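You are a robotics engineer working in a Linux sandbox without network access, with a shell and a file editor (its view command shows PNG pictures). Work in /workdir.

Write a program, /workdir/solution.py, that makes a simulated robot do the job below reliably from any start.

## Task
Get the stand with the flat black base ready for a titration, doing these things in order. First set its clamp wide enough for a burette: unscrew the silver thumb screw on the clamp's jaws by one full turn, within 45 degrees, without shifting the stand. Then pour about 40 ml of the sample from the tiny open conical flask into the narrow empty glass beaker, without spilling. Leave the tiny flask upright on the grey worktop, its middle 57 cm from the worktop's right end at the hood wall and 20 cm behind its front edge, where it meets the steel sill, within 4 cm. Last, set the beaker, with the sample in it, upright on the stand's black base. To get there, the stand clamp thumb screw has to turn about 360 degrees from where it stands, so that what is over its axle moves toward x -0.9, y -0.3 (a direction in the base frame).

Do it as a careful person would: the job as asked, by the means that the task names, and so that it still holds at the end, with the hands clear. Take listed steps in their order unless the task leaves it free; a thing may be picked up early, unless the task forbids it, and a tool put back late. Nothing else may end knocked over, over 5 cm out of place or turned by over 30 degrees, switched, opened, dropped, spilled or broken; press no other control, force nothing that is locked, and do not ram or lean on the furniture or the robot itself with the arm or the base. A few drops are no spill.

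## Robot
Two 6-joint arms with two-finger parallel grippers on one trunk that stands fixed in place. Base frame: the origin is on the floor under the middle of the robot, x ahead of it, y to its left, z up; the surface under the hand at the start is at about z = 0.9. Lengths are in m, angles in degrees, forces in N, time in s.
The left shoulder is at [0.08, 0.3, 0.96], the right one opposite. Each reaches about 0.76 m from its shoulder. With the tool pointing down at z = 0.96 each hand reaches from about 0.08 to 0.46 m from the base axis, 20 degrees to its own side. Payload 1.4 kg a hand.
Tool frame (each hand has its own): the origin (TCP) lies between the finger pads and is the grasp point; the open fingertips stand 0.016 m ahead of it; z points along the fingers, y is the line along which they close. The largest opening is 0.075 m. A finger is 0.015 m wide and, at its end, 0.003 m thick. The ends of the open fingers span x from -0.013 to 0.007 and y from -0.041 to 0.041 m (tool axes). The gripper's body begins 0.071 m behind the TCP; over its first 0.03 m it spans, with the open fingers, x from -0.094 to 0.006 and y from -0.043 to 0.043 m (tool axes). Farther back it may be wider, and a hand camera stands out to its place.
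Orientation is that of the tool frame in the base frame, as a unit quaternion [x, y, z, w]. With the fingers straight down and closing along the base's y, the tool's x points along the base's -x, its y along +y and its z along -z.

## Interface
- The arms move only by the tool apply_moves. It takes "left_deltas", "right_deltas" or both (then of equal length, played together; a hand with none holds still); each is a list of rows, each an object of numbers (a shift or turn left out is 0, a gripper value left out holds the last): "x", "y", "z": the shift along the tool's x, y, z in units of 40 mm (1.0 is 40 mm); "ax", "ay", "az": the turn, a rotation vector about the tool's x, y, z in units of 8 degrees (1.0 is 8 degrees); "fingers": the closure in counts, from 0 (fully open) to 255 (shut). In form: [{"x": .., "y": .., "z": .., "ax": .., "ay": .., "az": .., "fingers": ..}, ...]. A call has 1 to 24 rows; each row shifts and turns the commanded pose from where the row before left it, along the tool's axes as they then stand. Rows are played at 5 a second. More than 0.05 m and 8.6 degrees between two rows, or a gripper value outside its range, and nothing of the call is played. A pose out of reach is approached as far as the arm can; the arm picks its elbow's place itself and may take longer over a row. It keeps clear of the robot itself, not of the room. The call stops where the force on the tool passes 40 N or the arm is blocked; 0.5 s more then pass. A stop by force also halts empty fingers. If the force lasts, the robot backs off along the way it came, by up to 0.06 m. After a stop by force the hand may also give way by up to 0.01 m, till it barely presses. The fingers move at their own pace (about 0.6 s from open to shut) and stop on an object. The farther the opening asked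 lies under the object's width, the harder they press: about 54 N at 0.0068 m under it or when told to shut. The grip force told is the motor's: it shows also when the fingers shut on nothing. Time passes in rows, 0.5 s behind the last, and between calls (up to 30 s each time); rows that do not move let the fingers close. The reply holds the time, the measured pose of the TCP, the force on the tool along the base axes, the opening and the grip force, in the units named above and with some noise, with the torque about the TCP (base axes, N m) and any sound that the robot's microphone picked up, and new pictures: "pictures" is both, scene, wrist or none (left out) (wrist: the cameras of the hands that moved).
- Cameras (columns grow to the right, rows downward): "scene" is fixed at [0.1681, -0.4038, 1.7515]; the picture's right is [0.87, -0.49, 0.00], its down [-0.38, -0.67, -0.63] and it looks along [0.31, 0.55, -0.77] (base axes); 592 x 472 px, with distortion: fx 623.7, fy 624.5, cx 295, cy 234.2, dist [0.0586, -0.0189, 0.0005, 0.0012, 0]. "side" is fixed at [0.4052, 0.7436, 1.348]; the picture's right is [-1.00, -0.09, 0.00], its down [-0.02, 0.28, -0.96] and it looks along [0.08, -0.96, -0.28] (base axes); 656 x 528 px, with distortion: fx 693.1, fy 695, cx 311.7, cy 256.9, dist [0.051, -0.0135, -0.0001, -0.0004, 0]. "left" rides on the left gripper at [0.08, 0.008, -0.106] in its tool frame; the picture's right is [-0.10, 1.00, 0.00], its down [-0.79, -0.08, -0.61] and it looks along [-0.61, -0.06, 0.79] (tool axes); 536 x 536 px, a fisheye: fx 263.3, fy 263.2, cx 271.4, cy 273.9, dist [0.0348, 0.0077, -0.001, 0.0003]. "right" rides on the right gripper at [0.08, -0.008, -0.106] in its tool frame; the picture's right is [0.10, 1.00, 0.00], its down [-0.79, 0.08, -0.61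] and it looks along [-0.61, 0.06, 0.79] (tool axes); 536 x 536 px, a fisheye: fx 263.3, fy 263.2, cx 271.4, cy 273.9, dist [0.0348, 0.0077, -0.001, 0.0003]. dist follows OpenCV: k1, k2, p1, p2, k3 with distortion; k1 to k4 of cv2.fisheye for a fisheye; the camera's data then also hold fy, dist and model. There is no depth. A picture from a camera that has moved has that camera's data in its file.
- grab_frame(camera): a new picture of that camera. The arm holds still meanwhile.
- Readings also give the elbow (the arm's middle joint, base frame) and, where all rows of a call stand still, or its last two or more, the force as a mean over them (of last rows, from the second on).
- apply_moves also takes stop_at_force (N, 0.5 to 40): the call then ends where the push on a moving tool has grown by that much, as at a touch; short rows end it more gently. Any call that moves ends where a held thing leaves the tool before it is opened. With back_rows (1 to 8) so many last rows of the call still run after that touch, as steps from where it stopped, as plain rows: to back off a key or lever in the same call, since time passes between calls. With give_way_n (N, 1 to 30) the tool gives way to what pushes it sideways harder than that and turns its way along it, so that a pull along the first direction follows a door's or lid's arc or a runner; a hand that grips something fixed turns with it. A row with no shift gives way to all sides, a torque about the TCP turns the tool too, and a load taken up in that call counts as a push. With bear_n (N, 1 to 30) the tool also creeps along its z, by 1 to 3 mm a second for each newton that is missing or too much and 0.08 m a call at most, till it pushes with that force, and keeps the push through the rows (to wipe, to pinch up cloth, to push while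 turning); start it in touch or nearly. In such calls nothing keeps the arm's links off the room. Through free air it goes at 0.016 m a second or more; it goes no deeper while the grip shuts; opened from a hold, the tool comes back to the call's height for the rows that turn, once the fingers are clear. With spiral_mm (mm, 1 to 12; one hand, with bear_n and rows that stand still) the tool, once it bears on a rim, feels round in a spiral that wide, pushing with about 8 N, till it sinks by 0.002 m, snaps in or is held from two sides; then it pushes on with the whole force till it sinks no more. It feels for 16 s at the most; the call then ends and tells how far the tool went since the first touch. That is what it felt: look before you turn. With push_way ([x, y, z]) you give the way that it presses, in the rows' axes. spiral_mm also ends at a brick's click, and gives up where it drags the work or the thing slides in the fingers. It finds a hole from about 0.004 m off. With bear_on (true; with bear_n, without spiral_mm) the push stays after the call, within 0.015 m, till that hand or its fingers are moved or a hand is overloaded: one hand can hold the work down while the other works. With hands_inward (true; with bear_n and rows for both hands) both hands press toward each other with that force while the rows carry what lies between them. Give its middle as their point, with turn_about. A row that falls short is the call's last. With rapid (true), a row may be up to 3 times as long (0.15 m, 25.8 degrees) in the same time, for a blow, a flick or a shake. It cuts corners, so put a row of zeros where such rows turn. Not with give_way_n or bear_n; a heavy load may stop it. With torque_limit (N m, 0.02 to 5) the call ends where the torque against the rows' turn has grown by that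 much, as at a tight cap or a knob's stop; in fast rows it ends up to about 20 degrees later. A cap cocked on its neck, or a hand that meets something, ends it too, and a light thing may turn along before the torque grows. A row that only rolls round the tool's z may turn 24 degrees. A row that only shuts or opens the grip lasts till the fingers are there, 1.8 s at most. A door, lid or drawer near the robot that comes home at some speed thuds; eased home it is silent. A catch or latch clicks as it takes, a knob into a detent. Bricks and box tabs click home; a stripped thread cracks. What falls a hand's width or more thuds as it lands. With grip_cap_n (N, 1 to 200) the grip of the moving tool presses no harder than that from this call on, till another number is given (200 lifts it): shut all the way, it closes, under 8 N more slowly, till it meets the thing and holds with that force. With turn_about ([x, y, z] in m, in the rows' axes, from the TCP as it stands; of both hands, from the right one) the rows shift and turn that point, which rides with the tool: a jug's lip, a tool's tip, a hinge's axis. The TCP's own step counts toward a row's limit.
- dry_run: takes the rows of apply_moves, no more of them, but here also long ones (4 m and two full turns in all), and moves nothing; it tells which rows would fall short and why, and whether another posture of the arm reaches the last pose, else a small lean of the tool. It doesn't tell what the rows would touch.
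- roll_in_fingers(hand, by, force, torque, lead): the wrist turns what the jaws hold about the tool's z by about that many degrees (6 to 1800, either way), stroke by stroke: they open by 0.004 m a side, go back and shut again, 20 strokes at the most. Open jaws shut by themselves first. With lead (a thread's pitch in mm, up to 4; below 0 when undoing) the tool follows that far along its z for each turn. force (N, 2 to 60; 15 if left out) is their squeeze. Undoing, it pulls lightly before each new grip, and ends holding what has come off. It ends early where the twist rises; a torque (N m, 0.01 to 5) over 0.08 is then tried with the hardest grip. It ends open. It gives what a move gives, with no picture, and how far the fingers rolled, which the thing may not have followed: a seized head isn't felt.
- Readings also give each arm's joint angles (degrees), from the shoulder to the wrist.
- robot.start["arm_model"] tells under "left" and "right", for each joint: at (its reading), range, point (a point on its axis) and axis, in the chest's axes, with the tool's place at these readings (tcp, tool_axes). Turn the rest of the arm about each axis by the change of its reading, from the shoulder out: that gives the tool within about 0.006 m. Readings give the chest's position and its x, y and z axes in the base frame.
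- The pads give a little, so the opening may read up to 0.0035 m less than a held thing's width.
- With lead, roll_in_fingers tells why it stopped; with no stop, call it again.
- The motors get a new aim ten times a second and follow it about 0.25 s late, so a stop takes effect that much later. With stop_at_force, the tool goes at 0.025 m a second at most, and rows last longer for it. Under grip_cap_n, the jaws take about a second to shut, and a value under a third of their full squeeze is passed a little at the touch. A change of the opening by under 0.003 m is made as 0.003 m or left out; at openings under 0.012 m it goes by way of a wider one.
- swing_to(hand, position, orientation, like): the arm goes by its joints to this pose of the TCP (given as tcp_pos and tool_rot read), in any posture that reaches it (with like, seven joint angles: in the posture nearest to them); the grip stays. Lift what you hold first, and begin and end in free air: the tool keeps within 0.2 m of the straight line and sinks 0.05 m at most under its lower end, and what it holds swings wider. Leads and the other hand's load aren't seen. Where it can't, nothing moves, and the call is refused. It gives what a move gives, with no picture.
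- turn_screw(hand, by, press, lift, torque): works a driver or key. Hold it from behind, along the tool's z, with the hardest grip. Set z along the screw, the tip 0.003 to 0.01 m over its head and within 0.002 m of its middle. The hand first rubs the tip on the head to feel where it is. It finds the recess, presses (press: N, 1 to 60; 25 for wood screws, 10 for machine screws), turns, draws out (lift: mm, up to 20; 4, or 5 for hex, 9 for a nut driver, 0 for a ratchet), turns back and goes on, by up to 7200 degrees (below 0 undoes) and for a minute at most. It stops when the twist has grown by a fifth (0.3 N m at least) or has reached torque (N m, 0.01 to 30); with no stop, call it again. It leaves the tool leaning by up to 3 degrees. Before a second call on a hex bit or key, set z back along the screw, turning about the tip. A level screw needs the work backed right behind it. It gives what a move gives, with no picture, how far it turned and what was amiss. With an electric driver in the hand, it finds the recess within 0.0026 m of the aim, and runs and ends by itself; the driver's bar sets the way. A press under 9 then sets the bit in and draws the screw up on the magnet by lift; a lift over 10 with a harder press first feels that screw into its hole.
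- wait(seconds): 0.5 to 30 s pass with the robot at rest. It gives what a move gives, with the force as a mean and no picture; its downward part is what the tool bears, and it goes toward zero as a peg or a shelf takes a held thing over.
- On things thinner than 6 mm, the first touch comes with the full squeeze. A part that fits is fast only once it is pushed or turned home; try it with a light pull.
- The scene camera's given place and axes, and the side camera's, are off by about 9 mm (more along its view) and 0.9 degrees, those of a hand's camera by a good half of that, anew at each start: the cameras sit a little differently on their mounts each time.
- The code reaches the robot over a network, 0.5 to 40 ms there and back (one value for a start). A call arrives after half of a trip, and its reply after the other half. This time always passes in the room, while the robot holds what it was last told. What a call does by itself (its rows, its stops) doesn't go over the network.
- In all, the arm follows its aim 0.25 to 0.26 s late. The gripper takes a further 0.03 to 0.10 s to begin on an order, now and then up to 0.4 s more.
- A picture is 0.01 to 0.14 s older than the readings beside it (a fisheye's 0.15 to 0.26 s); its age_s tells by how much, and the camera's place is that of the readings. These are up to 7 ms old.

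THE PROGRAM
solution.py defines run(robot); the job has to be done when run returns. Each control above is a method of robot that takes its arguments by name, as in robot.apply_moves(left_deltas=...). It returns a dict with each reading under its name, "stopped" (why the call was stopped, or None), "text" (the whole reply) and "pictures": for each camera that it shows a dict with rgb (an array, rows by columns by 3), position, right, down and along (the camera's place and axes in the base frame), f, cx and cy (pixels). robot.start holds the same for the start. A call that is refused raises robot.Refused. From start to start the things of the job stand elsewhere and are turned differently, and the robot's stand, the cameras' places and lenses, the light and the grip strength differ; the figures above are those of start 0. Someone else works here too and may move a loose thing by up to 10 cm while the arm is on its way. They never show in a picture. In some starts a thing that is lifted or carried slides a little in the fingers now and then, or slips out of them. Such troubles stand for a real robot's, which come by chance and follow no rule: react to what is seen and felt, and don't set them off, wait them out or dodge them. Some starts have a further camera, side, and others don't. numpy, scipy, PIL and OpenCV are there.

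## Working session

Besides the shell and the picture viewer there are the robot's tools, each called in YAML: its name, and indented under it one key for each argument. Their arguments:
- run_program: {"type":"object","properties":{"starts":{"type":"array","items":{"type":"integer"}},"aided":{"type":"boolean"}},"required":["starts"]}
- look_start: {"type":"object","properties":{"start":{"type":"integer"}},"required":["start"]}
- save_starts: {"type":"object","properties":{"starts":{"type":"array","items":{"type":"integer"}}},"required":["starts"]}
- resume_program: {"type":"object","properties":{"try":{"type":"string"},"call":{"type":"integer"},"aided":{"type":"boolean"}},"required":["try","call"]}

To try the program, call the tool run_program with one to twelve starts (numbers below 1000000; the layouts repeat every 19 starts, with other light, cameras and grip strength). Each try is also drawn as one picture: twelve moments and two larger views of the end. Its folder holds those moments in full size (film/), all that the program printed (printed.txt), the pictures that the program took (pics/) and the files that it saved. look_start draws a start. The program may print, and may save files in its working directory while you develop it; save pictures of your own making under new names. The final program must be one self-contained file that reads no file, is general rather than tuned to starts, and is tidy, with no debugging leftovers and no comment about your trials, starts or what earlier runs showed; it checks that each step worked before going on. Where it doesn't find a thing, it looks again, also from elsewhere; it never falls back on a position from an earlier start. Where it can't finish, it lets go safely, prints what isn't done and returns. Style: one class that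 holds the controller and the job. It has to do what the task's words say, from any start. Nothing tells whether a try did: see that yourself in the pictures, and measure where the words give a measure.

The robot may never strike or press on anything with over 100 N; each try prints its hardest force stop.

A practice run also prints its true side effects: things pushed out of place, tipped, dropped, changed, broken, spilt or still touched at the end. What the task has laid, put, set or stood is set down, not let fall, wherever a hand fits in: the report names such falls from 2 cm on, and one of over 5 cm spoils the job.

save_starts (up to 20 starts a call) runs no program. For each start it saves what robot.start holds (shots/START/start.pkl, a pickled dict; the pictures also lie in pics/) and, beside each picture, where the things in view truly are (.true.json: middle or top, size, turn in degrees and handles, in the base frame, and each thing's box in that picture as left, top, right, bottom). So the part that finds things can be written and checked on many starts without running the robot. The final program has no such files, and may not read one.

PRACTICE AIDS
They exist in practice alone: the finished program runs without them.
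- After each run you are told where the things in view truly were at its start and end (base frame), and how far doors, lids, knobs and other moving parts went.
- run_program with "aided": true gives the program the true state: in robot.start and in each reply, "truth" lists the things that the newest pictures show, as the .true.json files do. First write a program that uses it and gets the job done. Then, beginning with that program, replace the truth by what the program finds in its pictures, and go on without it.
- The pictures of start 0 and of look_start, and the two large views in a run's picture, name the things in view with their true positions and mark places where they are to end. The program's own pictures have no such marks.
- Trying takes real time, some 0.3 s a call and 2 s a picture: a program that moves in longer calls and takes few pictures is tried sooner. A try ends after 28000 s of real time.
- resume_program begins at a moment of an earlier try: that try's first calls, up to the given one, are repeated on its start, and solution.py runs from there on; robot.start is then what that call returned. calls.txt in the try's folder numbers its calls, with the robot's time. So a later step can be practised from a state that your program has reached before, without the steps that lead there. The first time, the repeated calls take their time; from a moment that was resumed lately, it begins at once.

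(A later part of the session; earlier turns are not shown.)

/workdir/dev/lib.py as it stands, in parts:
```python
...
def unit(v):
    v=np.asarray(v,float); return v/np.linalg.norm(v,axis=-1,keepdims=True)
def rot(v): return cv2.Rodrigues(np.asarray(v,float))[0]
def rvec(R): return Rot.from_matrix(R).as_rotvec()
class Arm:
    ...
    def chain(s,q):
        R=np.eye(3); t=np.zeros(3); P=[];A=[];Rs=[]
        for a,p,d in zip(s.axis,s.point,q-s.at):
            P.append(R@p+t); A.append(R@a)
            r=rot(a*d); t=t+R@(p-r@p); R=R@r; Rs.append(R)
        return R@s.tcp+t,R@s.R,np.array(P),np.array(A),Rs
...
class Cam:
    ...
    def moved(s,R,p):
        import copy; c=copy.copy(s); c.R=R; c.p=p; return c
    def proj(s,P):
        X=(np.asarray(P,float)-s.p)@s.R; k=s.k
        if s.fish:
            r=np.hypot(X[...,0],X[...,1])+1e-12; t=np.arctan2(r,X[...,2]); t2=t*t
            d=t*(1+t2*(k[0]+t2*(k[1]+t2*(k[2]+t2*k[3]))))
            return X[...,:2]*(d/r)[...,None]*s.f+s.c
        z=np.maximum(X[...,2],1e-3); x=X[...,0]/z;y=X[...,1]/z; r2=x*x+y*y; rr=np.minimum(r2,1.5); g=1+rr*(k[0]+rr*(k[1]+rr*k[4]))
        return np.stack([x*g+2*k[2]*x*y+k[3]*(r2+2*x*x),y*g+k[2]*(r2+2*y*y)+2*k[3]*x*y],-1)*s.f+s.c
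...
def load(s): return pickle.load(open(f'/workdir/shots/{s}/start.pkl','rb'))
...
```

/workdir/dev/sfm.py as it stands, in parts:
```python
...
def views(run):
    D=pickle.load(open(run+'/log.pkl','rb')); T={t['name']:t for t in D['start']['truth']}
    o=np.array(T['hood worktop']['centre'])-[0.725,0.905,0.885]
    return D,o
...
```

```bash
cd /workdir/dev; export OMP_NUM_THREADS=1; cat > err1.py <<'E'
from sfm import *
V,off,E=pickle.load(open('sfm1.pkl','rb')); S=pickle.load(open('sfm2.pkl','rb'))
groups={}
Ds={}
for k,v in enumerate(V):
    if v['name'] not in('left','right'): continue
    if v['run'] not in Ds: Ds[v['run']]=pickle.load(open(v['run']+'/log.pkl','rb'))
    D=Ds[v['run']]; rd=D['log'][v['i']]['read']; h=v['name']
    if ((S['ci']==k)&(S['err']<1)).sum()<60: continue
    A=Arm(D['start'],h); q=np.radians(rd[h+'_joint angles'])[[0,1,3,4,5,6]]
    p,R,P,Ax,Rs=A.chain(q)
    # gravity torque, crude point masses
    ms=[(P[1]*.5+P[2]*.5,1.2),(P[2]*.5+P[3]*.5,0.9),(P[3]*.5+P[4]*.5,0.45),(P[4],0.4),(p+R@[-0.044,0,-0.11],0.8)]
    tau=np.array([sum(np.dot(Ax[j],np.cross(c-P[j],[0,0,-9.81*m])) for c,m in ms[max(0,j-1):]) for j in range(6)])
    c=v['cam']; cp=c.p+v['o']
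    dr=rvec(S['R'][k]@c.R.T); dp=S['p'][k]-c.p
    groups.setdefault((v['run'].split('start')[1],h),[]).append(dict(i=v['i'],dr=dr,dp=dp,P=P,Ax=Ax,cp=cp,cR=c.R,tau=tau,o=v['o'],tcp=p,q=q,fkerr=p-rd[h+'_tcp_pos']))
pickle.dump(groups,open('groups.pkl','wb'))
E
python3 err1.py
cat > err2.py <<'E'
from lib import *
import sys
groups=pickle.load(open('groups.pkl','rb'))
def skew(v): return np.array([[0,-v[2],v[1]],[v[2],0,-v[0]],[-v[1],v[0],0]])
def design(e,mode):
    J=np.vstack([e['Ax'].T,np.cross(e['Ax'],e['cp']-e['P']).T])
    M=np.zeros((6,6)); M[:3,:3]=e['cR']; M[3:,3:]=e['cR']
    cols=[J,M]; sig=[0.04]*6+[0.009]*3+[0.004]*3
    if 's' in mode: cols.append(J*e['tau']); sig+=[0.01]*6
    if 'b' in mode: cols.append(J*np.tanh(e['tau']/0.05)); sig+=[0.01]*6
    if 'g' in mode: cols.append(J*(e['q']-np.radians([0,0,90,45,90,0]))); sig+=[0.01]*6
    if 'B' in mode:
        G=np.zeros((6,6)); G[:3,:3]=np.eye(3); G[3:,:3]=-skew(e['cp']-e['P'][0]); G[3:,3:]=np.eye(3); cols.append(G); sig+=[0.01]*3+[0.003]*3
    return np.hstack(cols),np.array(sig)
for mode in sys.argv[1:]:
    n=design(list(groups.values())[0][0],mode)[0].shape[1]; N=n*len(groups)+7; A=[];b=[];gi=[]
    w=np.r_[[1/0.002]*3,[1/0.0008]*3]
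    for g,(k,L) in enumerate(groups.items()):
        for e in L:
            J,sig=design(e,mode); a=np.zeros((6,N)); a[:,7+g*n:7+g*n+n]=J
            r=e['cp']-e['o']-[0.45,0,1.0]; a[:3,:3]=np.eye(3); a[3:,:3]=-skew(r); a[3:,3:6]=np.eye(3); a[3:,6]=r
            A.append(a*w[:,None]); b.append(np.r_[e['dr'],e['dp']]*w); gi.append(g)
    A=np.vstack(A); b=np.concatenate(b); gi=np.array(gi); pri=1/np.r_[[0.02]*7,np.tile(sig,len(groups))]
    x=np.linalg.solve(A.T@A+np.diag(pri**2),A.T@b); r=(b-A@x).reshape(-1,6)/w
    print(mode,'gauge',np.degrees(x[:3]),x[3:7])
    for g,k in enumerate(groups):
        y=x[7+g*n:7+g*n+n]; rr=r[gi==g]
        print(' ',k,'rms deg',np.degrees(rr[:,:3].std(0)).round(2),'mm',(rr[:,3:].std(0)*1000).round(1),'dq',np.degrees(y[:6]).round(1),'mount',np.degrees(y[6:9]).round(1),(y[9:12]*1000).round(1),np.degrees(y[12:]).round(2))
for e,rr in zip(groups[('0','right')],r[gi==0]): print(e['i'],np.degrees(rr[:3]).round(2),(rr[3:]*1000).round(1),e['tau'].round(2),(e['fkerr']*1000).round(1))
E
python3 err2.py o s sb sbg sbB
```

```text
o gauge [-0.2318 -1.1646 -0.0403] [ 0.005  -0.0006  0.0082 -0.0107]
  ('0', 'right') rms deg [0.09 0.11 0.17] mm [0.8 1.2 0.8] dq [-0.3  0.2  1.   1.  -1.   2.6] mount [ 0.5  0.  -0.3] [ 7.5 -2.5 -5.7] []
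  ('0', 'left') rms deg [0.09 0.14 0.16] mm [0.8 0.7 0.7] dq [ 0.2  1.1 -0.2  2.2  0.8 -0.8] mount [0.1 0.4 0.3] [ 1.7  7.3 -6.6] []
  ('13', 'left') rms deg [0.16 0.18 0.16] mm [0.8 0.7 0.8] dq [-0.5  0.7 -0.1  2.3 -0.7 -0.3] mount [0.3 0.2 0.1] [ 1.3 -1.   7.7] []
  ('13', 'right') rms deg [0.08 0.09 0.13] mm [0.7 1.  0.8] dq [ 0.6  0.7  0.   1.9  1.2 -0.6] mount [ 0.1 -0.2  0.1] [ -5.2   4.3 -19. ] []
  ('7', 'left') rms deg [0.33 0.44 0.18] mm [1.2 1.2 2.6] dq [-0.   2.2 -1.3  4.1  1.6 -0.1] mount [ 0.1 -0.1  0.1] [-2.6 -0.5  2.9] []
  ('7', 'right') rms deg [0.17 0.22 0.16] mm [0.8 1.  1.4] dq [-0.1  0.8 -0.1  2.2 -0.6 -2.1] mount [-0.3  0.2  0.1] [-3.8 -1.8  0.8] []
  ('9', 'right') rms deg [0.23 0.22 0.14] mm [0.9 1.2 1.4] dq [ 0.8 -0.2  0.9 -0.2  0.5 -2.7] mount [-0.2 -0.1 -0.1] [-2.   1.8  4.8] []
  ('9', 'left') rms deg [0.23 0.05 0.17] mm [0.9 1.4 1.6] dq [ 0.7  0.4  0.3  0.6  1.9 -2. ] mount [-0.1 -0.4 -0.4] [ 4.2  0.1 -6. ] []
s gauge [-0.2641 -1.1307 -0.1096] [ 0.0055 -0.0017  0.0083 -0.0113]
  ('0', 'right') rms deg [0.09 0.09 0.15] mm [0.8 1.1 0.6] dq [-0.2 -0.2  0.9  0.4 -1.   2.6] mount [ 0.5 -0.  -0.3] [ 7.7 -3.  -5.3] [0.   0.04 0.02 0.53 1.24 0.01]
  ('0', 'left') rms deg [0.07 0.06 0.16] mm [0.7 0.7 0.7] dq [ 0.1  0.5 -0.1  1.6  0.8 -0.9] mount [0.1 0.4 0.3] [ 1.7  6.8 -6.4] [ 0.    0.04  0.01  0.54  0.47 -0.  ]
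  ('13', 'left') rms deg [0.13 0.13 0.15] mm [0.8 0.6 0.7] dq [-0.5  0.1 -0.6  2.  -0.7 -0.3] mount [0.3 0.2 0.1] [ 1.2 -1.6  7.7] [ 0.    0.05  0.12  0.39  0.86 -0.01]
  ('13', 'right') rms deg [0.08 0.06 0.12] mm [0.6 0.9 0.9] dq [ 0.7  0.4  0.1  1.1  1.1 -0.6] mount [ 0.1 -0.2  0.1] [ -4.9   3.9 -18.6] [0.   0.03 0.   0.57 0.53 0.  ]
  ('7', 'left') rms deg [0.24 0.24 0.18] mm [1.  1.  2.6] dq [-0.1  1.8  3.4  2.6  1.6 -0.1] mount [ 0.  -0.1  0.1] [-2.9 -0.7  3.1] [ 0.    0.01 -0.7   1.21  0.53 -0.01]
  ('7', 'right') rms deg [0.18 0.21 0.14] mm [0.8 0.9 1.3] dq [-0.   0.8 -0.4  2.2 -0.6 -2.1] mount [-0.2  0.2  0.1] [-3.7 -2.   1. ] [ 0.    0.    0.07 -0.05  1.2  -0.01]
  ('9', 'right') rms deg [0.22 0.23 0.14] mm [0.8 1.2 1.1] dq [ 0.9 -0.8  1.2 -1.8  0.4 -2.7] mount [-0.1 -0.1 -0.1] [-1.6  1.1  5.4] [ 0.    0.04 -0.02  1.14  0.01  0.01]
  ('9', 'left') rms deg [0.22 0.12 0.17] mm [0.6 1.4 1.5] dq [ 0.6 -0.6  0.2  0.1  1.8 -2.1] mount [-0.  -0.4 -0.4] [ 4.2 -0.7 -5.1] [ 0.    0.08  0.07  0.5   0.47 -0.  ]
sb gauge [-0.2497 -1.1673 -0.1125] [ 0.0055 -0.0016  0.0087 -0.0113]
  ('0', 'right') rms deg [0.09 0.09 0.14] mm [0.8 1.1 0.7] dq [-0.3 -0.2  0.9  0.4 -1.   2.6] mount [ 0.5 -0.  -0.3] [ 7.7 -3.  -5.2] [ 0.    0.03  0.01  0.51 -0.16  0.01  0.   -0.01  0.06  0.03  0.25  0.22]
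  ('0', 'left') rms deg [0.06 0.06 0.16] mm [0.7 0.7 0.7] dq [ 0.1  0.5 -0.   1.6  0.8 -0.9] mount [0.1 0.5 0.3] [ 1.7  6.7 -6.4] [ 0.    0.04  0.    0.52 -0.04 -0.    0.    0.03 -0.    0.1   0.11 -0.08]
  ('13', 'left') rms deg [0.13 0.12 0.17] mm [0.8 0.6 0.7] dq [-0.5  0.1 -0.5  1.9 -0.7 -0.3] mount [0.3 0.3 0.1] [ 1.3 -1.6  7.8] [ 0.    0.05  0.12  0.37  0.22 -0.01  0.    0.01 -0.03  0.12  0.17 -0.12]
  ('13', 'right') rms deg [0.08 0.05 0.11] mm [0.6 0.9 0.9] dq [ 0.7  0.4  0.1  1.1  1.1 -0.6] mount [ 0.1 -0.2  0.1] [ -4.9   3.9 -18.6] [ 0.    0.03  0.    0.57 -0.08  0.    0.    0.02  0.01  0.07  0.12  0.02]
  ('7', 'left') rms deg [0.24 0.24 0.18] mm [1.  1.  2.6] dq [-0.1  1.7  3.2  2.5  1.6 -0.1] mount [-0.  -0.1  0.1] [-2.9 -0.7  3.2] [ 0.    0.01 -0.71  1.19  0.04 -0.01  0.    0.11  0.2   0.16  0.14 -0.15]
  ('7', 'right') rms deg [0.19 0.2  0.12] mm [0.8 0.9 1.3] dq [-0.1  0.7 -0.4  2.1 -0.6 -2.1] mount [-0.3  0.2  0.1] [-3.7 -2.   1.1] [ 0.    0.    0.06 -0.07 -0.1  -0.01  0.    0.05 -0.02  0.13  0.25 -0.12]
  ('9', 'right') rms deg [0.22 0.23 0.14] mm [0.8 1.2 1.1] dq [ 0.8 -0.7  1.2 -1.6  0.4 -2.7] mount [-0.2 -0.1 -0.1] [-1.6  1.1  5.3] [ 0.    0.04 -0.02  1.15  0.03  0.01  0.   -0.04  0.07 -0.1  -0.    0.29]
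  ('9', 'left') rms deg [0.22 0.11 0.16] mm [0.6 1.4 1.5] dq [ 0.6 -0.5  0.2  0.2  1.7 -2.1] mount [-0.1 -0.4 -0.4] [ 4.2 -0.7 -5. ] [ 0.    0.07  0.06  0.46 -0.05 -0.    0.   -0.03  0.01  0.01  0.15 -0.04]
sbg gauge [-0.2462 -1.2047 -0.1109] [ 0.0056 -0.0013  0.0085 -0.0109]
  ('0', 'right') rms deg [0.1  0.09 0.14] mm [0.8 1.  0.6] dq [-0.3 -0.4  1.2  0.4 -1.1  2.5] mount [ 0.5 -0.  -0.3] [ 7.8 -2.9 -5.3] [ 0.    0.07 -0.04  0.48 -0.02 -0.    0.   -0.02  0.08  0.03  0.25 -0.   -0.03 -0.24  0.03 -0.02  0.18 -0.08]
  ('0', 'left') rms deg [0.07 0.05 0.14] mm [0.6 0.6 0.6] dq [ 0.   0.3  0.3  1.6  0.8 -0.8] mount [0.2 0.4 0.3] [ 1.5  6.3 -6.1] [ 0.    0.07 -0.09  0.62 -0.02 -0.    0.    0.02  0.02  0.1   0.25 -0.01  0.2   0.17  0.33  0.09  0.55 -0.08]
  ('13', 'left') rms deg [0.12 0.12 0.14] mm [0.8 0.6 0.7] dq [-0.3 -0.  -0.5  2.1 -0.7 -0.2] mount [0.3 0.3 0.2] [ 1.4 -1.4  7.6] [ 0.    0.08  0.09  0.17  0.41 -0.    0.   -0.   -0.03  0.13  0.2  -0.01 -0.33 -0.31 -0.12 -0.19  0.14 -0.1 ]
  ('13', 'right') rms deg [0.08 0.05 0.11] mm [0.5 0.9 0.9] dq [ 0.8  0.6 -0.1  1.2  1.1 -0.6] mount [ 0.1 -0.2  0.1] [ -5.1   4.3 -18.9] [ 0.    0.01  0.04  0.53 -0.12  0.    0.    0.04 -0.01  0.07  0.15  0.01 -0.24  0.04 -0.09 -0.   -0.14 -0.  ]
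  ('7', 'left') rms deg [0.22 0.24 0.19] mm [0.9 0.9 2.3] dq [ 0.   2.7  2.1  2.1  1.5 -0.1] mount [-0.1 -0.   0.2] [-3.1 -1.1  3.7] [ 0.   -0.14 -0.56  1.85  0.02  0.    0.    0.17  0.13  0.13  0.11  0.   -0.33  1.45  0.44  0.68 -0.36 -0.15]
  ('7', 'right') rms deg [0.19 0.2  0.12] mm [0.7 0.8 1.3] dq [ 0.   0.8 -0.5  2.3 -0.7 -2.1] mount [-0.4  0.1  0.1] [-3.7 -1.8  1.1] [ 0.   -0.    0.07 -0.17 -0.08  0.    0.    0.05 -0.03  0.15  0.24  0.03 -0.28 -0.11 -0.12 -0.06 -0.33 -0.05]
  ('9', 'right') rms deg [0.22 0.23 0.12] mm [0.9 1.1 1. ] dq [ 0.7 -0.6  0.8 -1.3  0.3 -2.6] mount [-0.1 -0.2 -0.2] [-1.8  1.5  5.2] [ 0.    0.02  0.04  0.76  0.01 -0.    0.   -0.03  0.05 -0.08 -0.01 -0.01  0.23 -0.04 -0.28 -0.33  0.03  0.17]
  ('9', 'left') rms deg [0.18 0.13 0.15] mm [0.6 1.2 1.3] dq [ 0.4 -0.8  1.3  1.2  1.9 -2. ] mount [ 0.1 -0.5 -0.5] [ 3.8 -1.4 -4.6] [ 0.    0.11 -0.15 -0.31 -0.02 -0.    0.   -0.05  0.08  0.07  0.14 -0.03  0.7   0.02  0.15 -0.51  0.32 -0.2 ]
sbB gauge [-0.2309 -1.1442 -0.0532] [ 0.0052 -0.0011  0.0087 -0.0111]
  ('0', 'right') rms deg [0.06 0.08 0.14] mm [0.4 0.9 0.5] dq [ 0.  -0.2  0.9  0.5 -0.8  2.7] mount [ 0.6 -0.  -0.2] [ 9.  -3.4 -3.3] [ 0.    0.04  0.01  0.54 -0.28 -0.01  0.   -0.01  0.05  0.03  0.22 -0.11  0.01 -0.19  0.    0.05 -0.22 -0.03]
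  ('0', 'left') rms deg [0.05 0.06 0.16] mm [0.7 0.6 0.7] dq [ 0.1  0.4 -0.1  1.6  0.7 -0.9] mount [0.1 0.5 0.3] [ 1.9  6.8 -6.2] [ 0.    0.03 -0.    0.47 -0.04 -0.    0.    0.03 -0.01  0.1   0.11 -0.08  0.19  0.16 -0.   -0.03  0.   -0.  ]
  ('13', 'left') rms deg [0.08 0.1  0.14] mm [0.7 0.6 0.5] dq [-0.4 -0.1 -0.9  2.  -0.5 -0.4] mount [0.3 0.2 0.1] [ 0.6 -1.3  8.2] [ 0.    0.03  0.11  0.35  0.06 -0.01  0.   -0.   -0.05  0.12  0.07 -0.11  0.2   0.59  0.03 -0.06  0.08 -0.04]
  ('13', 'right') rms deg [0.05 0.04 0.11] mm [0.6 0.7 0.6] dq [ 0.5  0.1  1.1  0.7  1.  -0.7] mount [ 0.1 -0.2  0. ] [ -5.1   3.6 -19.4] [ 0.    0.04 -0.04  0.71 -0.07  0.    0.    0.01  0.07  0.04  0.18  0.01  0.08 -0.36  0.03  0.15  0.11  0.07]
  ('7', 'left') rms deg [0.19 0.23 0.19] mm [0.8 0.8 2.1] dq [0.3 0.6 3.8 3.1 1.7 0.2] mount [-0.  -0.1  0.2] [-3.8  0.4  1.7] [ 0.    0.04 -0.75  1.14  0.02 -0.01  0.    0.04  0.24  0.19  0.18 -0.15  0.11 -0.02 -0.02  0.45  0.02 -0.22]
  ('7', 'right') rms deg [0.18 0.2  0.11] mm [0.7 0.8 1.3] dq [ 0.   0.4  0.1  2.2 -0.5 -2. ] mount [-0.2  0.2  0.1] [-3.6 -1.5  0.8] [ 0.    0.02  0.04 -0.01 -0.11  0.    0.    0.02  0.    0.14  0.26  0.02  0.04 -0.26  0.    0.19 -0.01 -0.08]
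  ('9', 'right') rms deg [0.18 0.22 0.12] mm [0.7 0.9 0.5] dq [ 0.2  0.7  0.5 -1.6 -0.  -2.9] mount [-0.3 -0.2 -0.2] [-2.1  0.1  5.7] [ 0.    0.01  0.01  0.89 -0.1  -0.    0.    0.04  0.03 -0.1   0.09 -0.04  0.07 -0.25  0.01 -0.33  0.12  0.18]
  ('9', 'left') rms deg [0.09 0.06 0.15] mm [0.4 0.6 0.3] dq [-0.1  0.6 -0.2 -0.1  1.1 -2.4] mount [-0.1 -0.4 -0.4] [ 5.7 -1.8 -2.6] [ 0.    0.04  0.05  0.34 -0.1  -0.    0.    0.04 -0.01 -0.    0.15 -0.02  0.21 -0.18  0.   -0.43 -0.11  0.15]
0 [ 0.04  0.06 -0.09] [ 0.6 -0.9  0.1] [ 0.    4.51  5.81  1.11  0.05 -0.  ] [-0.1  0.   0.1]
1 [-0.1   0.19  0.03] [-0.5 -1.2  1. ] [ 0.    5.46  6.17  1.28  0.01 -0.  ] [ 0.1 -0.  -0.2]
2 [ 0.09 -0.03 -0.06] [-0.  -0.4  0.5] [ 0.    6.85  6.17  1.22 -0.03 -0.  ] [-0.1 -0.  -0.4]
3 [ 0.08 -0.01  0.11] [-0.1  0.1  0.1] [ 0.    4.13  6.47  1.44  0.05 -0.  ] [-0.4  0.  -0.1]
4 [-0.03  0.04  0.15] [0.  0.7 0.4] [0.   5.41 6.56 1.36 0.11 0.  ] [-0.2  0.5 -0. ]
5 [-0.    0.   -0.07] [-0.1 -1.6  0.5] [0.   6.27 6.57 1.38 0.1  0.  ] [ 0.1 -0.1  0.1]
6 [-0.04 -0.06  0.01] [-0.3  1.4 -0.3] [ 0.    6.67  5.99  1.3  -0.    0.  ] [-0.  -0.  -0.5]
7 [ 0.14 -0.24 -0.07] [-1.1  0.8  0.4] [0.   7.61 6.39 1.19 0.21 0.  ] [-0.1  0.1 -0.3]
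8 [-0.06  0.03 -0.01] [ 0.3 -1.2  0.4] [0.   6.8  6.53 1.38 0.08 0.  ] [-0.2  0.1 -0.2]
9 [-0.   -0.09  0.14] [0.1 0.8 1.2] [0.   6.8  6.58 1.4  0.09 0.  ] [-0.  -0.1 -0.9]
3 [-0.04  0.07  0.1 ] [ 0.5  0.5 -0.5] [ 0.    5.8   6.04  0.93  0.   -0.  ] [ 0.1  0.  -0.4]
4 [-0.03  0.11 -0.53] [ 0.3 -0.4 -0.1] [ 0.    4.61  5.79  1.11  0.05 -0.  ] [ 0.   0.4 -0.1]
5 [ 0.02  0.05 -0.01] [ 0.5 -0.3  0.2] [ 0.    7.27  4.99  0.95  0.02 -0.  ] [-0.4 -0.1 -0. ]
6 [ 0.02  0.01 -0.03] [ 0.5 -0.9 -0.2] [ 0.    5.53  6.18  1.28  0.01 -0.  ] [ 0.2 -0.   0.1]
7 [ 0.01 -0.03 -0.04] [ 0.1 -0.2  0.3] [ 0.    6.81  6.17  1.22 -0.03 -0.  ] [-0.2 -0.1  0.1]
8 [-0.05 -0.07 -0.14] [ 0.5 -0.1 -0.4] [ 0.   10.27  5.05  1.05 -0.03 -0.  ] [-0.3  0.1  0. ]
9 [-0.04 -0.05 -0.18] [ 0.3 -0.1 -0.5] [ 0.   11.02  5.83  1.13 -0.   -0.  ] [ 0.1 -0.1  0.5]
10 [-0.09  0.05  0.29] [-0.8  1.1  0.4] [ 0.    8.13  4.9   1.2  -0.05 -0.  ] [-0.2 -0.3  0.2]
11 [-0.03  0.02  0.08] [-0.8  0.4  0.2] [ 0.    7.81  4.74  1.35  0.01 -0.  ] [0.  0.3 0.3]
12 [ 0.17 -0.21  0.16] [-0.5  0.9 -0.1] [ 0.    8.21  4.17  1.34  0.01 -0.  ] [-0.2  0.3  0.3]
13 [-0.03  0.22  0.08] [-0.1  1.2 -0.5] [ 0.    6.2   6.63  1.49  0.01 -0.  ] [-0.4  0.2 -0. ]
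14 [0.07 0.01 0.01] [-0.  -1.2  0.2] [0.   4.5  6.63 1.48 0.02 0.  ] [-0.2 -0.4 -0.4]
15 [-0.06  0.    0.14] [-0.   1.2  0.6] [0.   5.5  6.39 1.42 0.02 0.  ] [-0.   0.  -0.2]
16 [ 0.01 -0.01 -0.09] [ 0.2 -1.2 -0.1] [0.   6.56 6.34 1.43 0.02 0.  ] [-0.3  0.2 -0.3]
17 [-0.01  0.   -0.1 ] [ 0.1 -0.9 -0.5] [0.   6.58 6.36 1.43 0.02 0.  ] [-0.1 -0.5 -0.4]
18 [ 0.01 -0.02 -0.1 ] [ 0.4 -1.1 -0.1] [0.   6.58 6.36 1.43 0.02 0.  ] [-0.1  0.  -0. ]
19 [ 0.   -0.02 -0.12] [ 0.3 -1.1 -0.1] [0.   6.63 6.34 1.43 0.02 0.  ] [-0.2  0.2  0.4]
20 [-0.02  0.01 -0.12] [ 0.1 -0.7 -0.4] [0.   6.63 6.34 1.43 0.02 0.  ] [-0.  -0.5 -0.5]
21 [ 0.02 -0.02 -0.04] [-0.9  1.2 -1.3] [ 0.    7.69  5.11  1.22 -0.09  0.  ] [-0.  -0.3 -0.5]
22 [-0.    0.03  0.09] [-0.3  1.  -1. ] [0.   7.77 6.34 1.32 0.07 0.  ] [-0.3  0.5 -0.2]
23 [-0.02  0.03 -0.02] [ 0.2 -0.9 -0.1] [0.   6.95 6.62 1.47 0.03 0.  ] [ 0.1 -0.3 -0.2]
24 [-0.05  0.06 -0.03] [ 0.6 -0.6  0.4] [ 0.    6.77  6.65  1.49 -0.    0.  ] [-0.1  0.6 -0.1]
25 [-0.02 -0.02  0.15] [-0.2  1.4 -0.2] [0.   7.24 6.38 1.44 0.02 0.  ] [-0.2  0.2 -0.2]
26 [-0.04  0.01  0.11] [-0.   0.9  0.2] [0.   5.6  6.37 1.42 0.02 0.  ] [-0.3  0.1 -0.1]
27 [ 0.09 -0.07 -0.05] [ 0.2 -0.4 -0.3] [ 0.    4.95  6.62  1.43 -0.01 -0.  ] [-0.4  0.2  0. ]
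28 [-0.02  0.08 -0.15] [0.1 0.1 0.1] [ 0.    4.19  6.65  1.46 -0.04 -0.  ] [-0.5  0.2 -0.2]
29 [ 0.07 -0.07  0.11] [-0.2  0.8 -0.1] [ 0.    4.94  6.62  1.43 -0.01 -0.  ] [-0.4  0.2 -0.1]
30 [-0.04 -0.11  0.18] [-0.   0.7 -0.3] [ 0.    3.22  6.33  1.2  -0.02 -0.  ] [ 0.1 -0.3 -0.5]
```

```bash
cd /workdir/dev; export OMP_NUM_THREADS=1; cat > gauge.py <<'E'
from lib import *
V,off,E=pickle.load(open('sfm1.pkl','rb')); S=pickle.load(open('sfm2.pkl','rb'))
G=rot(-np.radians([-0.25,-1.15,-0.09])); t=np.array([0.0054,-0.0014,0.0086]); sc=-0.0112; c0=np.array([0.45,0,1.0])
fix=lambda P:((P-c0-t)/(1+sc))@G.T+c0
X=fix(S['X']); n=np.bincount(S['pi'][S['err']<1],minlength=len(X))
m=(n>5)&(np.abs(X[:,2]-0.9)<0.006)&(X[:,0]>0.41)&(X[:,0]<0.9)
print(m.sum(),np.linalg.lstsq(np.c_[X[m,:2]-c0[:2],np.ones(m.sum())],X[m,2],rcond=None)[0], np.histogram(X[(n>5)&(X[:,0]>0.41),2],np.arange(0.89,0.925,0.002))[0])
out=[]
for k,v in enumerate(V): out.append(dict(run=v['run'],i=v['i'],name=v['name'],R=G@S['R'][k],p=fix(S['p'][k]),o=v['o'],n=((S['ci']==k)&(S['err']<1)).sum()))
pickle.dump(out,open('views.pkl','wb'))
desc=np.vstack([v['d'] for v in V])[S['ob']]; ok=(S['err']<1)&(n[S['pi']]>5)
pickle.dump(dict(X=X,pi=S['pi'][ok],d=desc[ok],cp=np.array([o['p'] for o in out])[S['ci'][ok]]),open('map.pkl','wb'))
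E
python3 gauge.py
cat > vw.py <<'E'
from lib import *
_D={}
def getlog(run):
    if run not in _D: _D[run]=pickle.load(open(run+'/log.pkl','rb'))
    return _D[run]
VS=pickle.load(open('/workdir/dev/views.pkl','rb'))
def view(run,i):
    v=[v for v in VS if v['run'].endswith(run) and v['i']==i][0]
    return Cam(getlog(v['run'])['log'][i]['pic']).moved(v['R'],v['p'])
def rect(c,o,u,v,ur,vr,res,grid=0.01,gain=1.0,label=''):
    us=np.arange(ur[0],ur[1],res); vs=np.arange(vr[1],vr[0],-res)
    P=np.asarray(o,float)+us[None,:,None]*np.asarray(u,float)+vs[:,None,None]*np.asarray(v,float)
    uv=c.proj(P).astype(np.float32); im=cv2.remap(np.ascontiguousarray(c.rgb[...,::-1]),uv[...,0],uv[...,1],cv2.INTER_CUBIC)
    im=(255*(im/255.)**(1/gain)).astype(np.uint8)
    if grid:
        for a in np.arange(np.ceil(ur[0]/grid),ur[1]/grid):
            for b in np.arange(np.ceil(vr[0]/grid),vr[1]/grid):
                x,y=int(round((a*grid-ur[0])/res)),int(round((vr[1]-b*grid)/res))
                cv2.circle(im,(x,y),2 if a%5==0 and b%5==0 else 1,(0,0,255) if a==0 or b==0 else (0,255,0),-1)
    cv2.putText(im,label,(4,16),0,0.5,(0,255,255),1)
    return im
def tile(T,name='a',W=1900):
    h=max(t.shape[0] for t in T); w=max(t.shape[1] for t in T); n=max(1,min(len(T),W//w))
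    M=np.zeros((h*((len(T)+n-1)//n),w*n,3),np.uint8)
    for j,t in enumerate(T): M[h*(j//n):h*(j//n)+t.shape[0],w*(j%n):w*(j%n)+t.shape[1]]=t
    cv2.imwrite(f'/workdir/pics/{name}.png',M)
E
python3 - <<'E'
from vw import *
T=[]
for i in (7,11,21,35):
    c=view('003_start0',i); T.append(rect(c,[0.52,-0.08,0.919],[1,0,0],[0,1,0],(-0.115,0.115),(-0.075,0.075),0.00025,gain=2,label=str(i)))
tile(T,'a')
a=unit([0.32,-0.95,0]); f=np.array([a[1],-a[0],0]); T=[]
for run,i in (('003_start0',11),('003_start0',12),('003_start0',13),('003_start0',0),('003_start13',0),('003_start7',0)):
    c=view(run,i); T.append(rect(c,[0.553,-0.08,1.11],a,-f,(-0.045,0.045),(-0.06,0.07),0.00015,label=str(i)))
tile(T,'b')
E
```

```text
225 [ 0.0026 -0.0002  0.8987] [21 41 49 40 51 37 29 29 30 40 46 54 48 28 32 28 29]
```

View /workdir/pics/a.png

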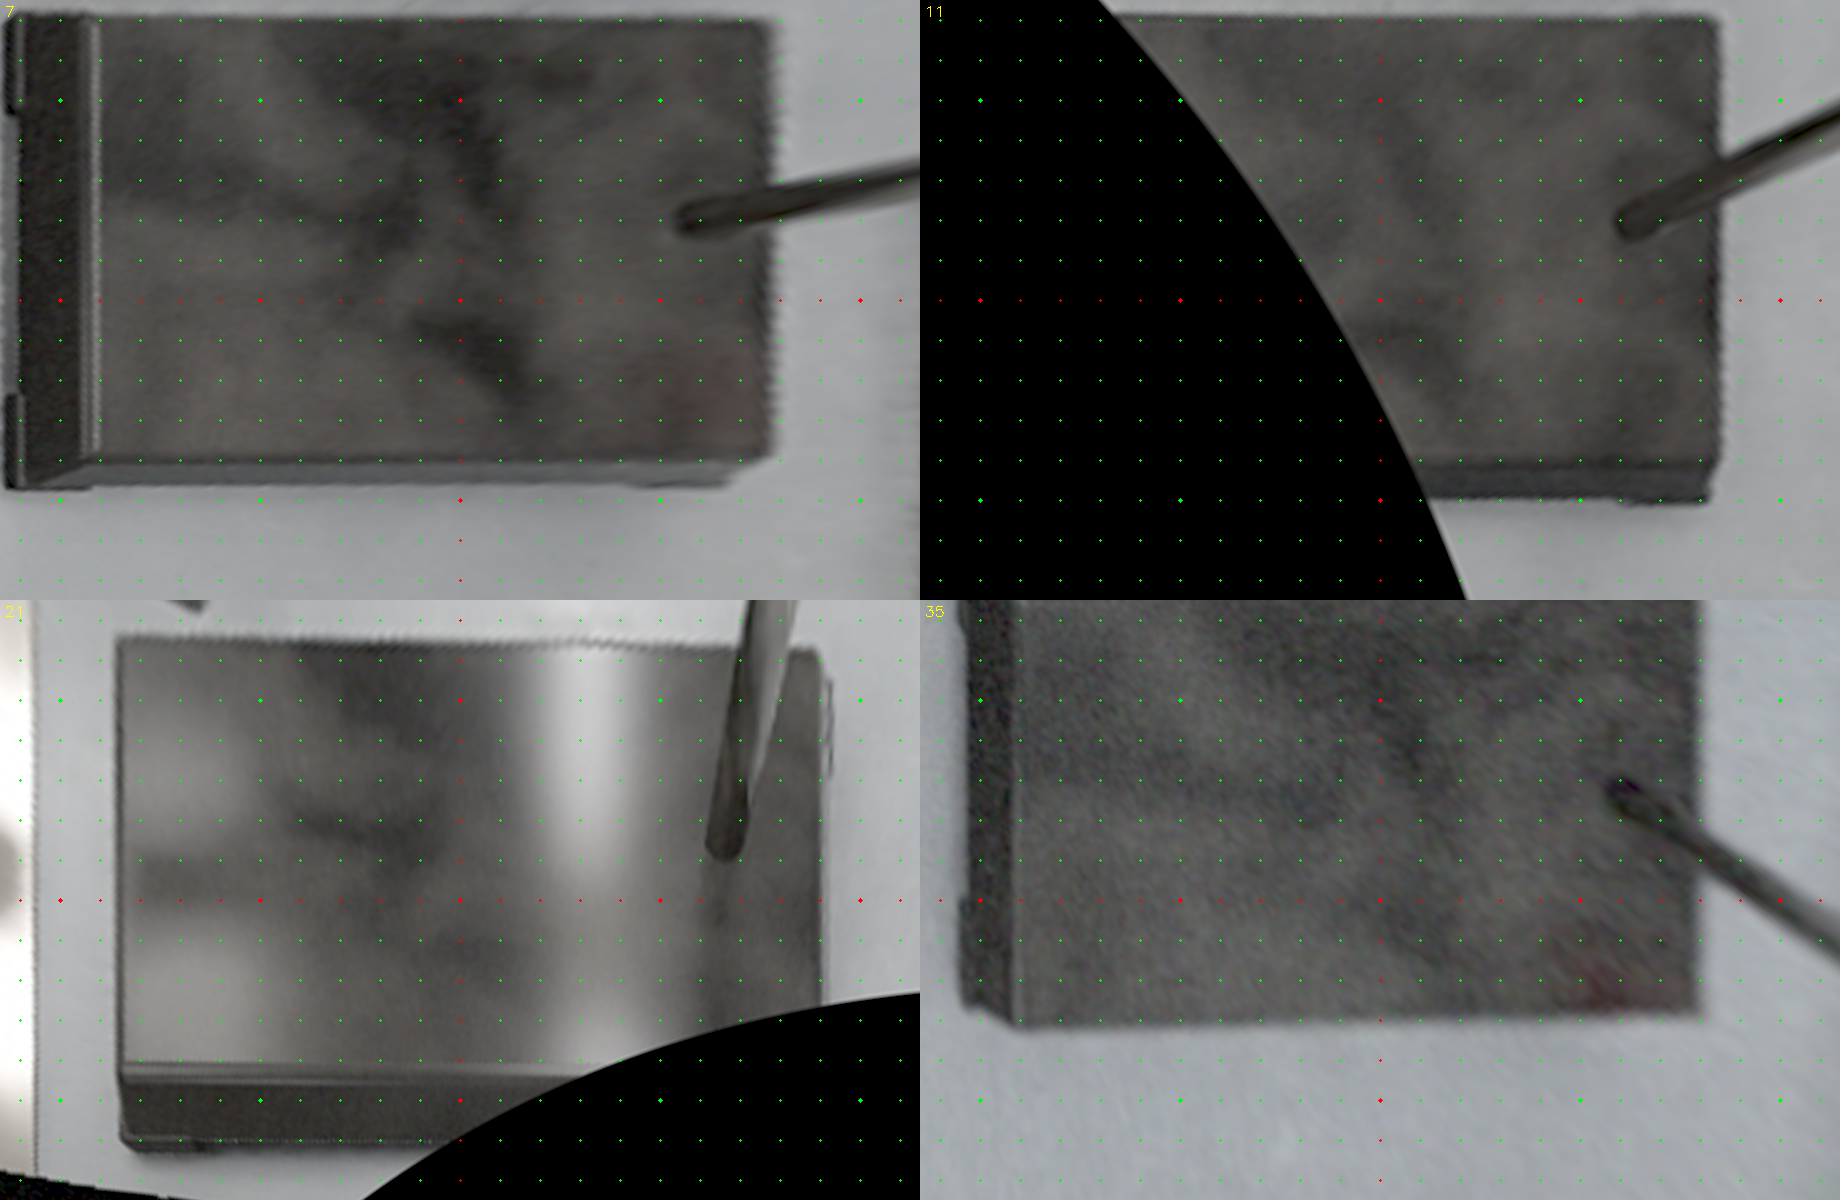

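View /workdir/pics/b.png

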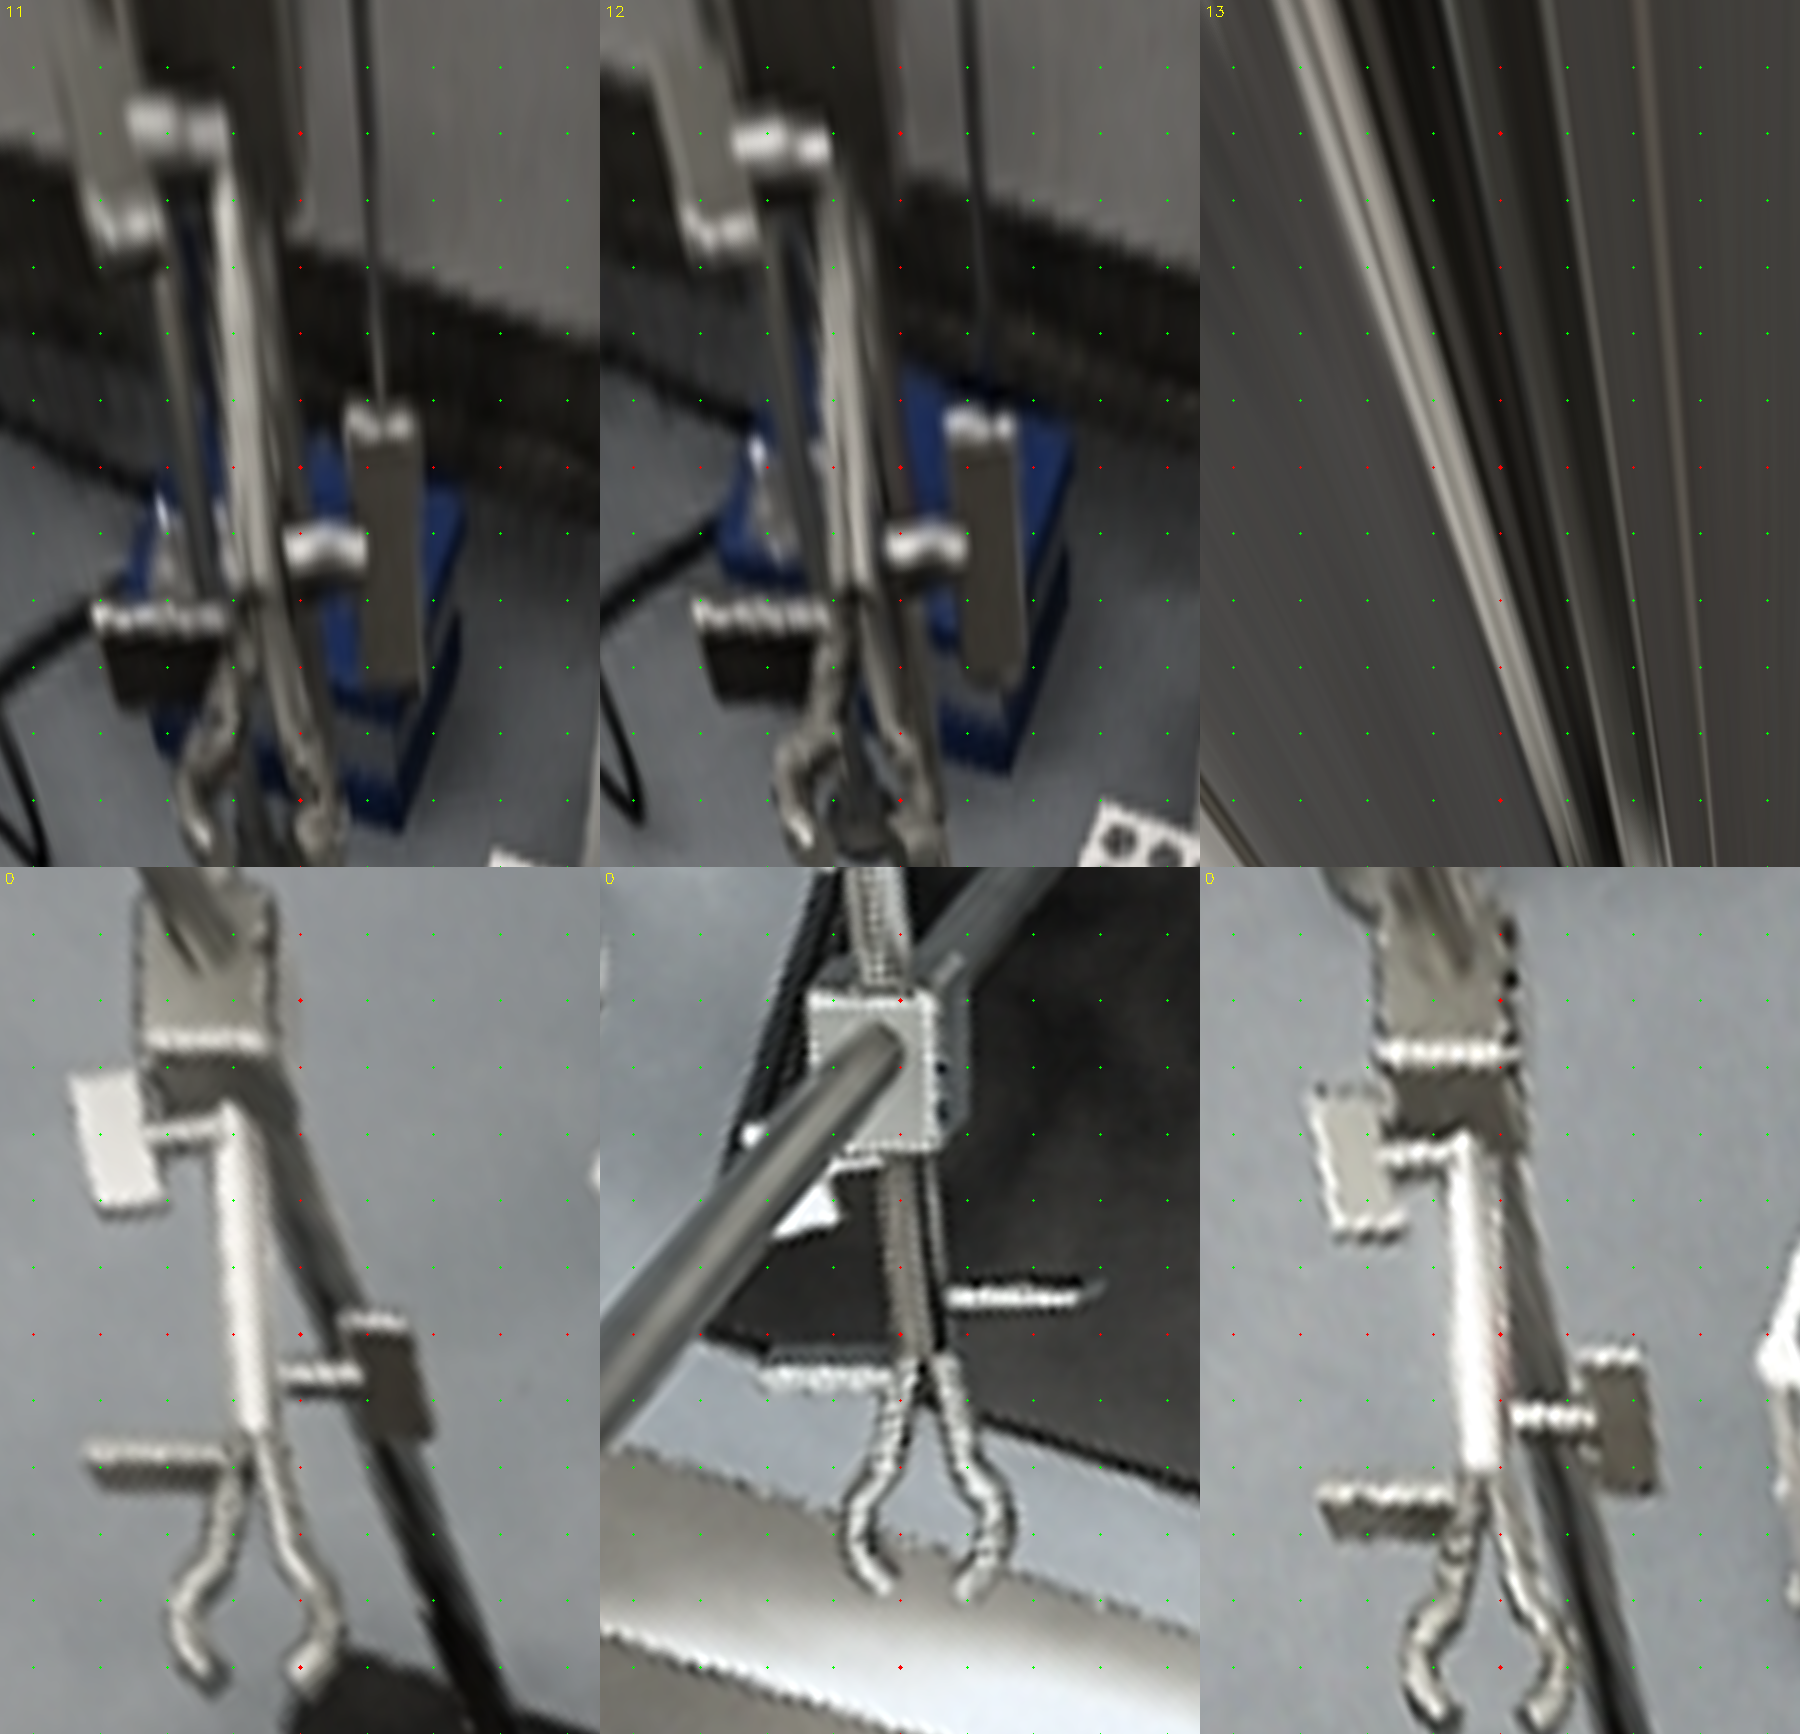

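```bash
cd /workdir/dev; export OMP_NUM_THREADS=1; python3 - <<'E'
from vw import *
# plane sweep of base top
for z in np.arange(0.908,0.922,0.002):
    T=[cv2.GaussianBlur(rect(view('003_start0',i),[0.52,-0.06,z],[1,0,0],[0,1,0],(-0.05,0.04),(-0.04,0.04),0.0005,grid=0,gain=2)[...,1].astype(np.float32),(0,0),2) for i in (6,7,10,35,34)]
    T=[t-cv2.GaussianBlur(t,(0,0),15) for t in T]
    print(z.round(3),np.corrcoef([t.ravel() for t in T]).mean())
a=unit([0.32,-0.95,0]); f=np.array([a[1],-a[0],0]); T=[]
for run,i in [('003_start0',i) for i in (6,11,12,13,14,15,23,24,0,38)]+[('003_start13',1),('003_start7',0)]:
    c=view(run,i); T.append(rect(c,[0.553,-0.08,1.11]+0.005*f,a,[0,0,1],(-0.04,0.03),(-0.03,0.04),0.00015,grid=0.005,label=str(i)))
tile(T,'b')
E
```

```text
0.908 0.5016010032544037
0.91 0.6078928398603245
0.912 0.7009052563382856
0.914 0.7552946687443131
0.916 0.740253076679001
0.918 0.6457817531670567
0.92 0.5178036322418439
0.922 0.4032013730751131
```

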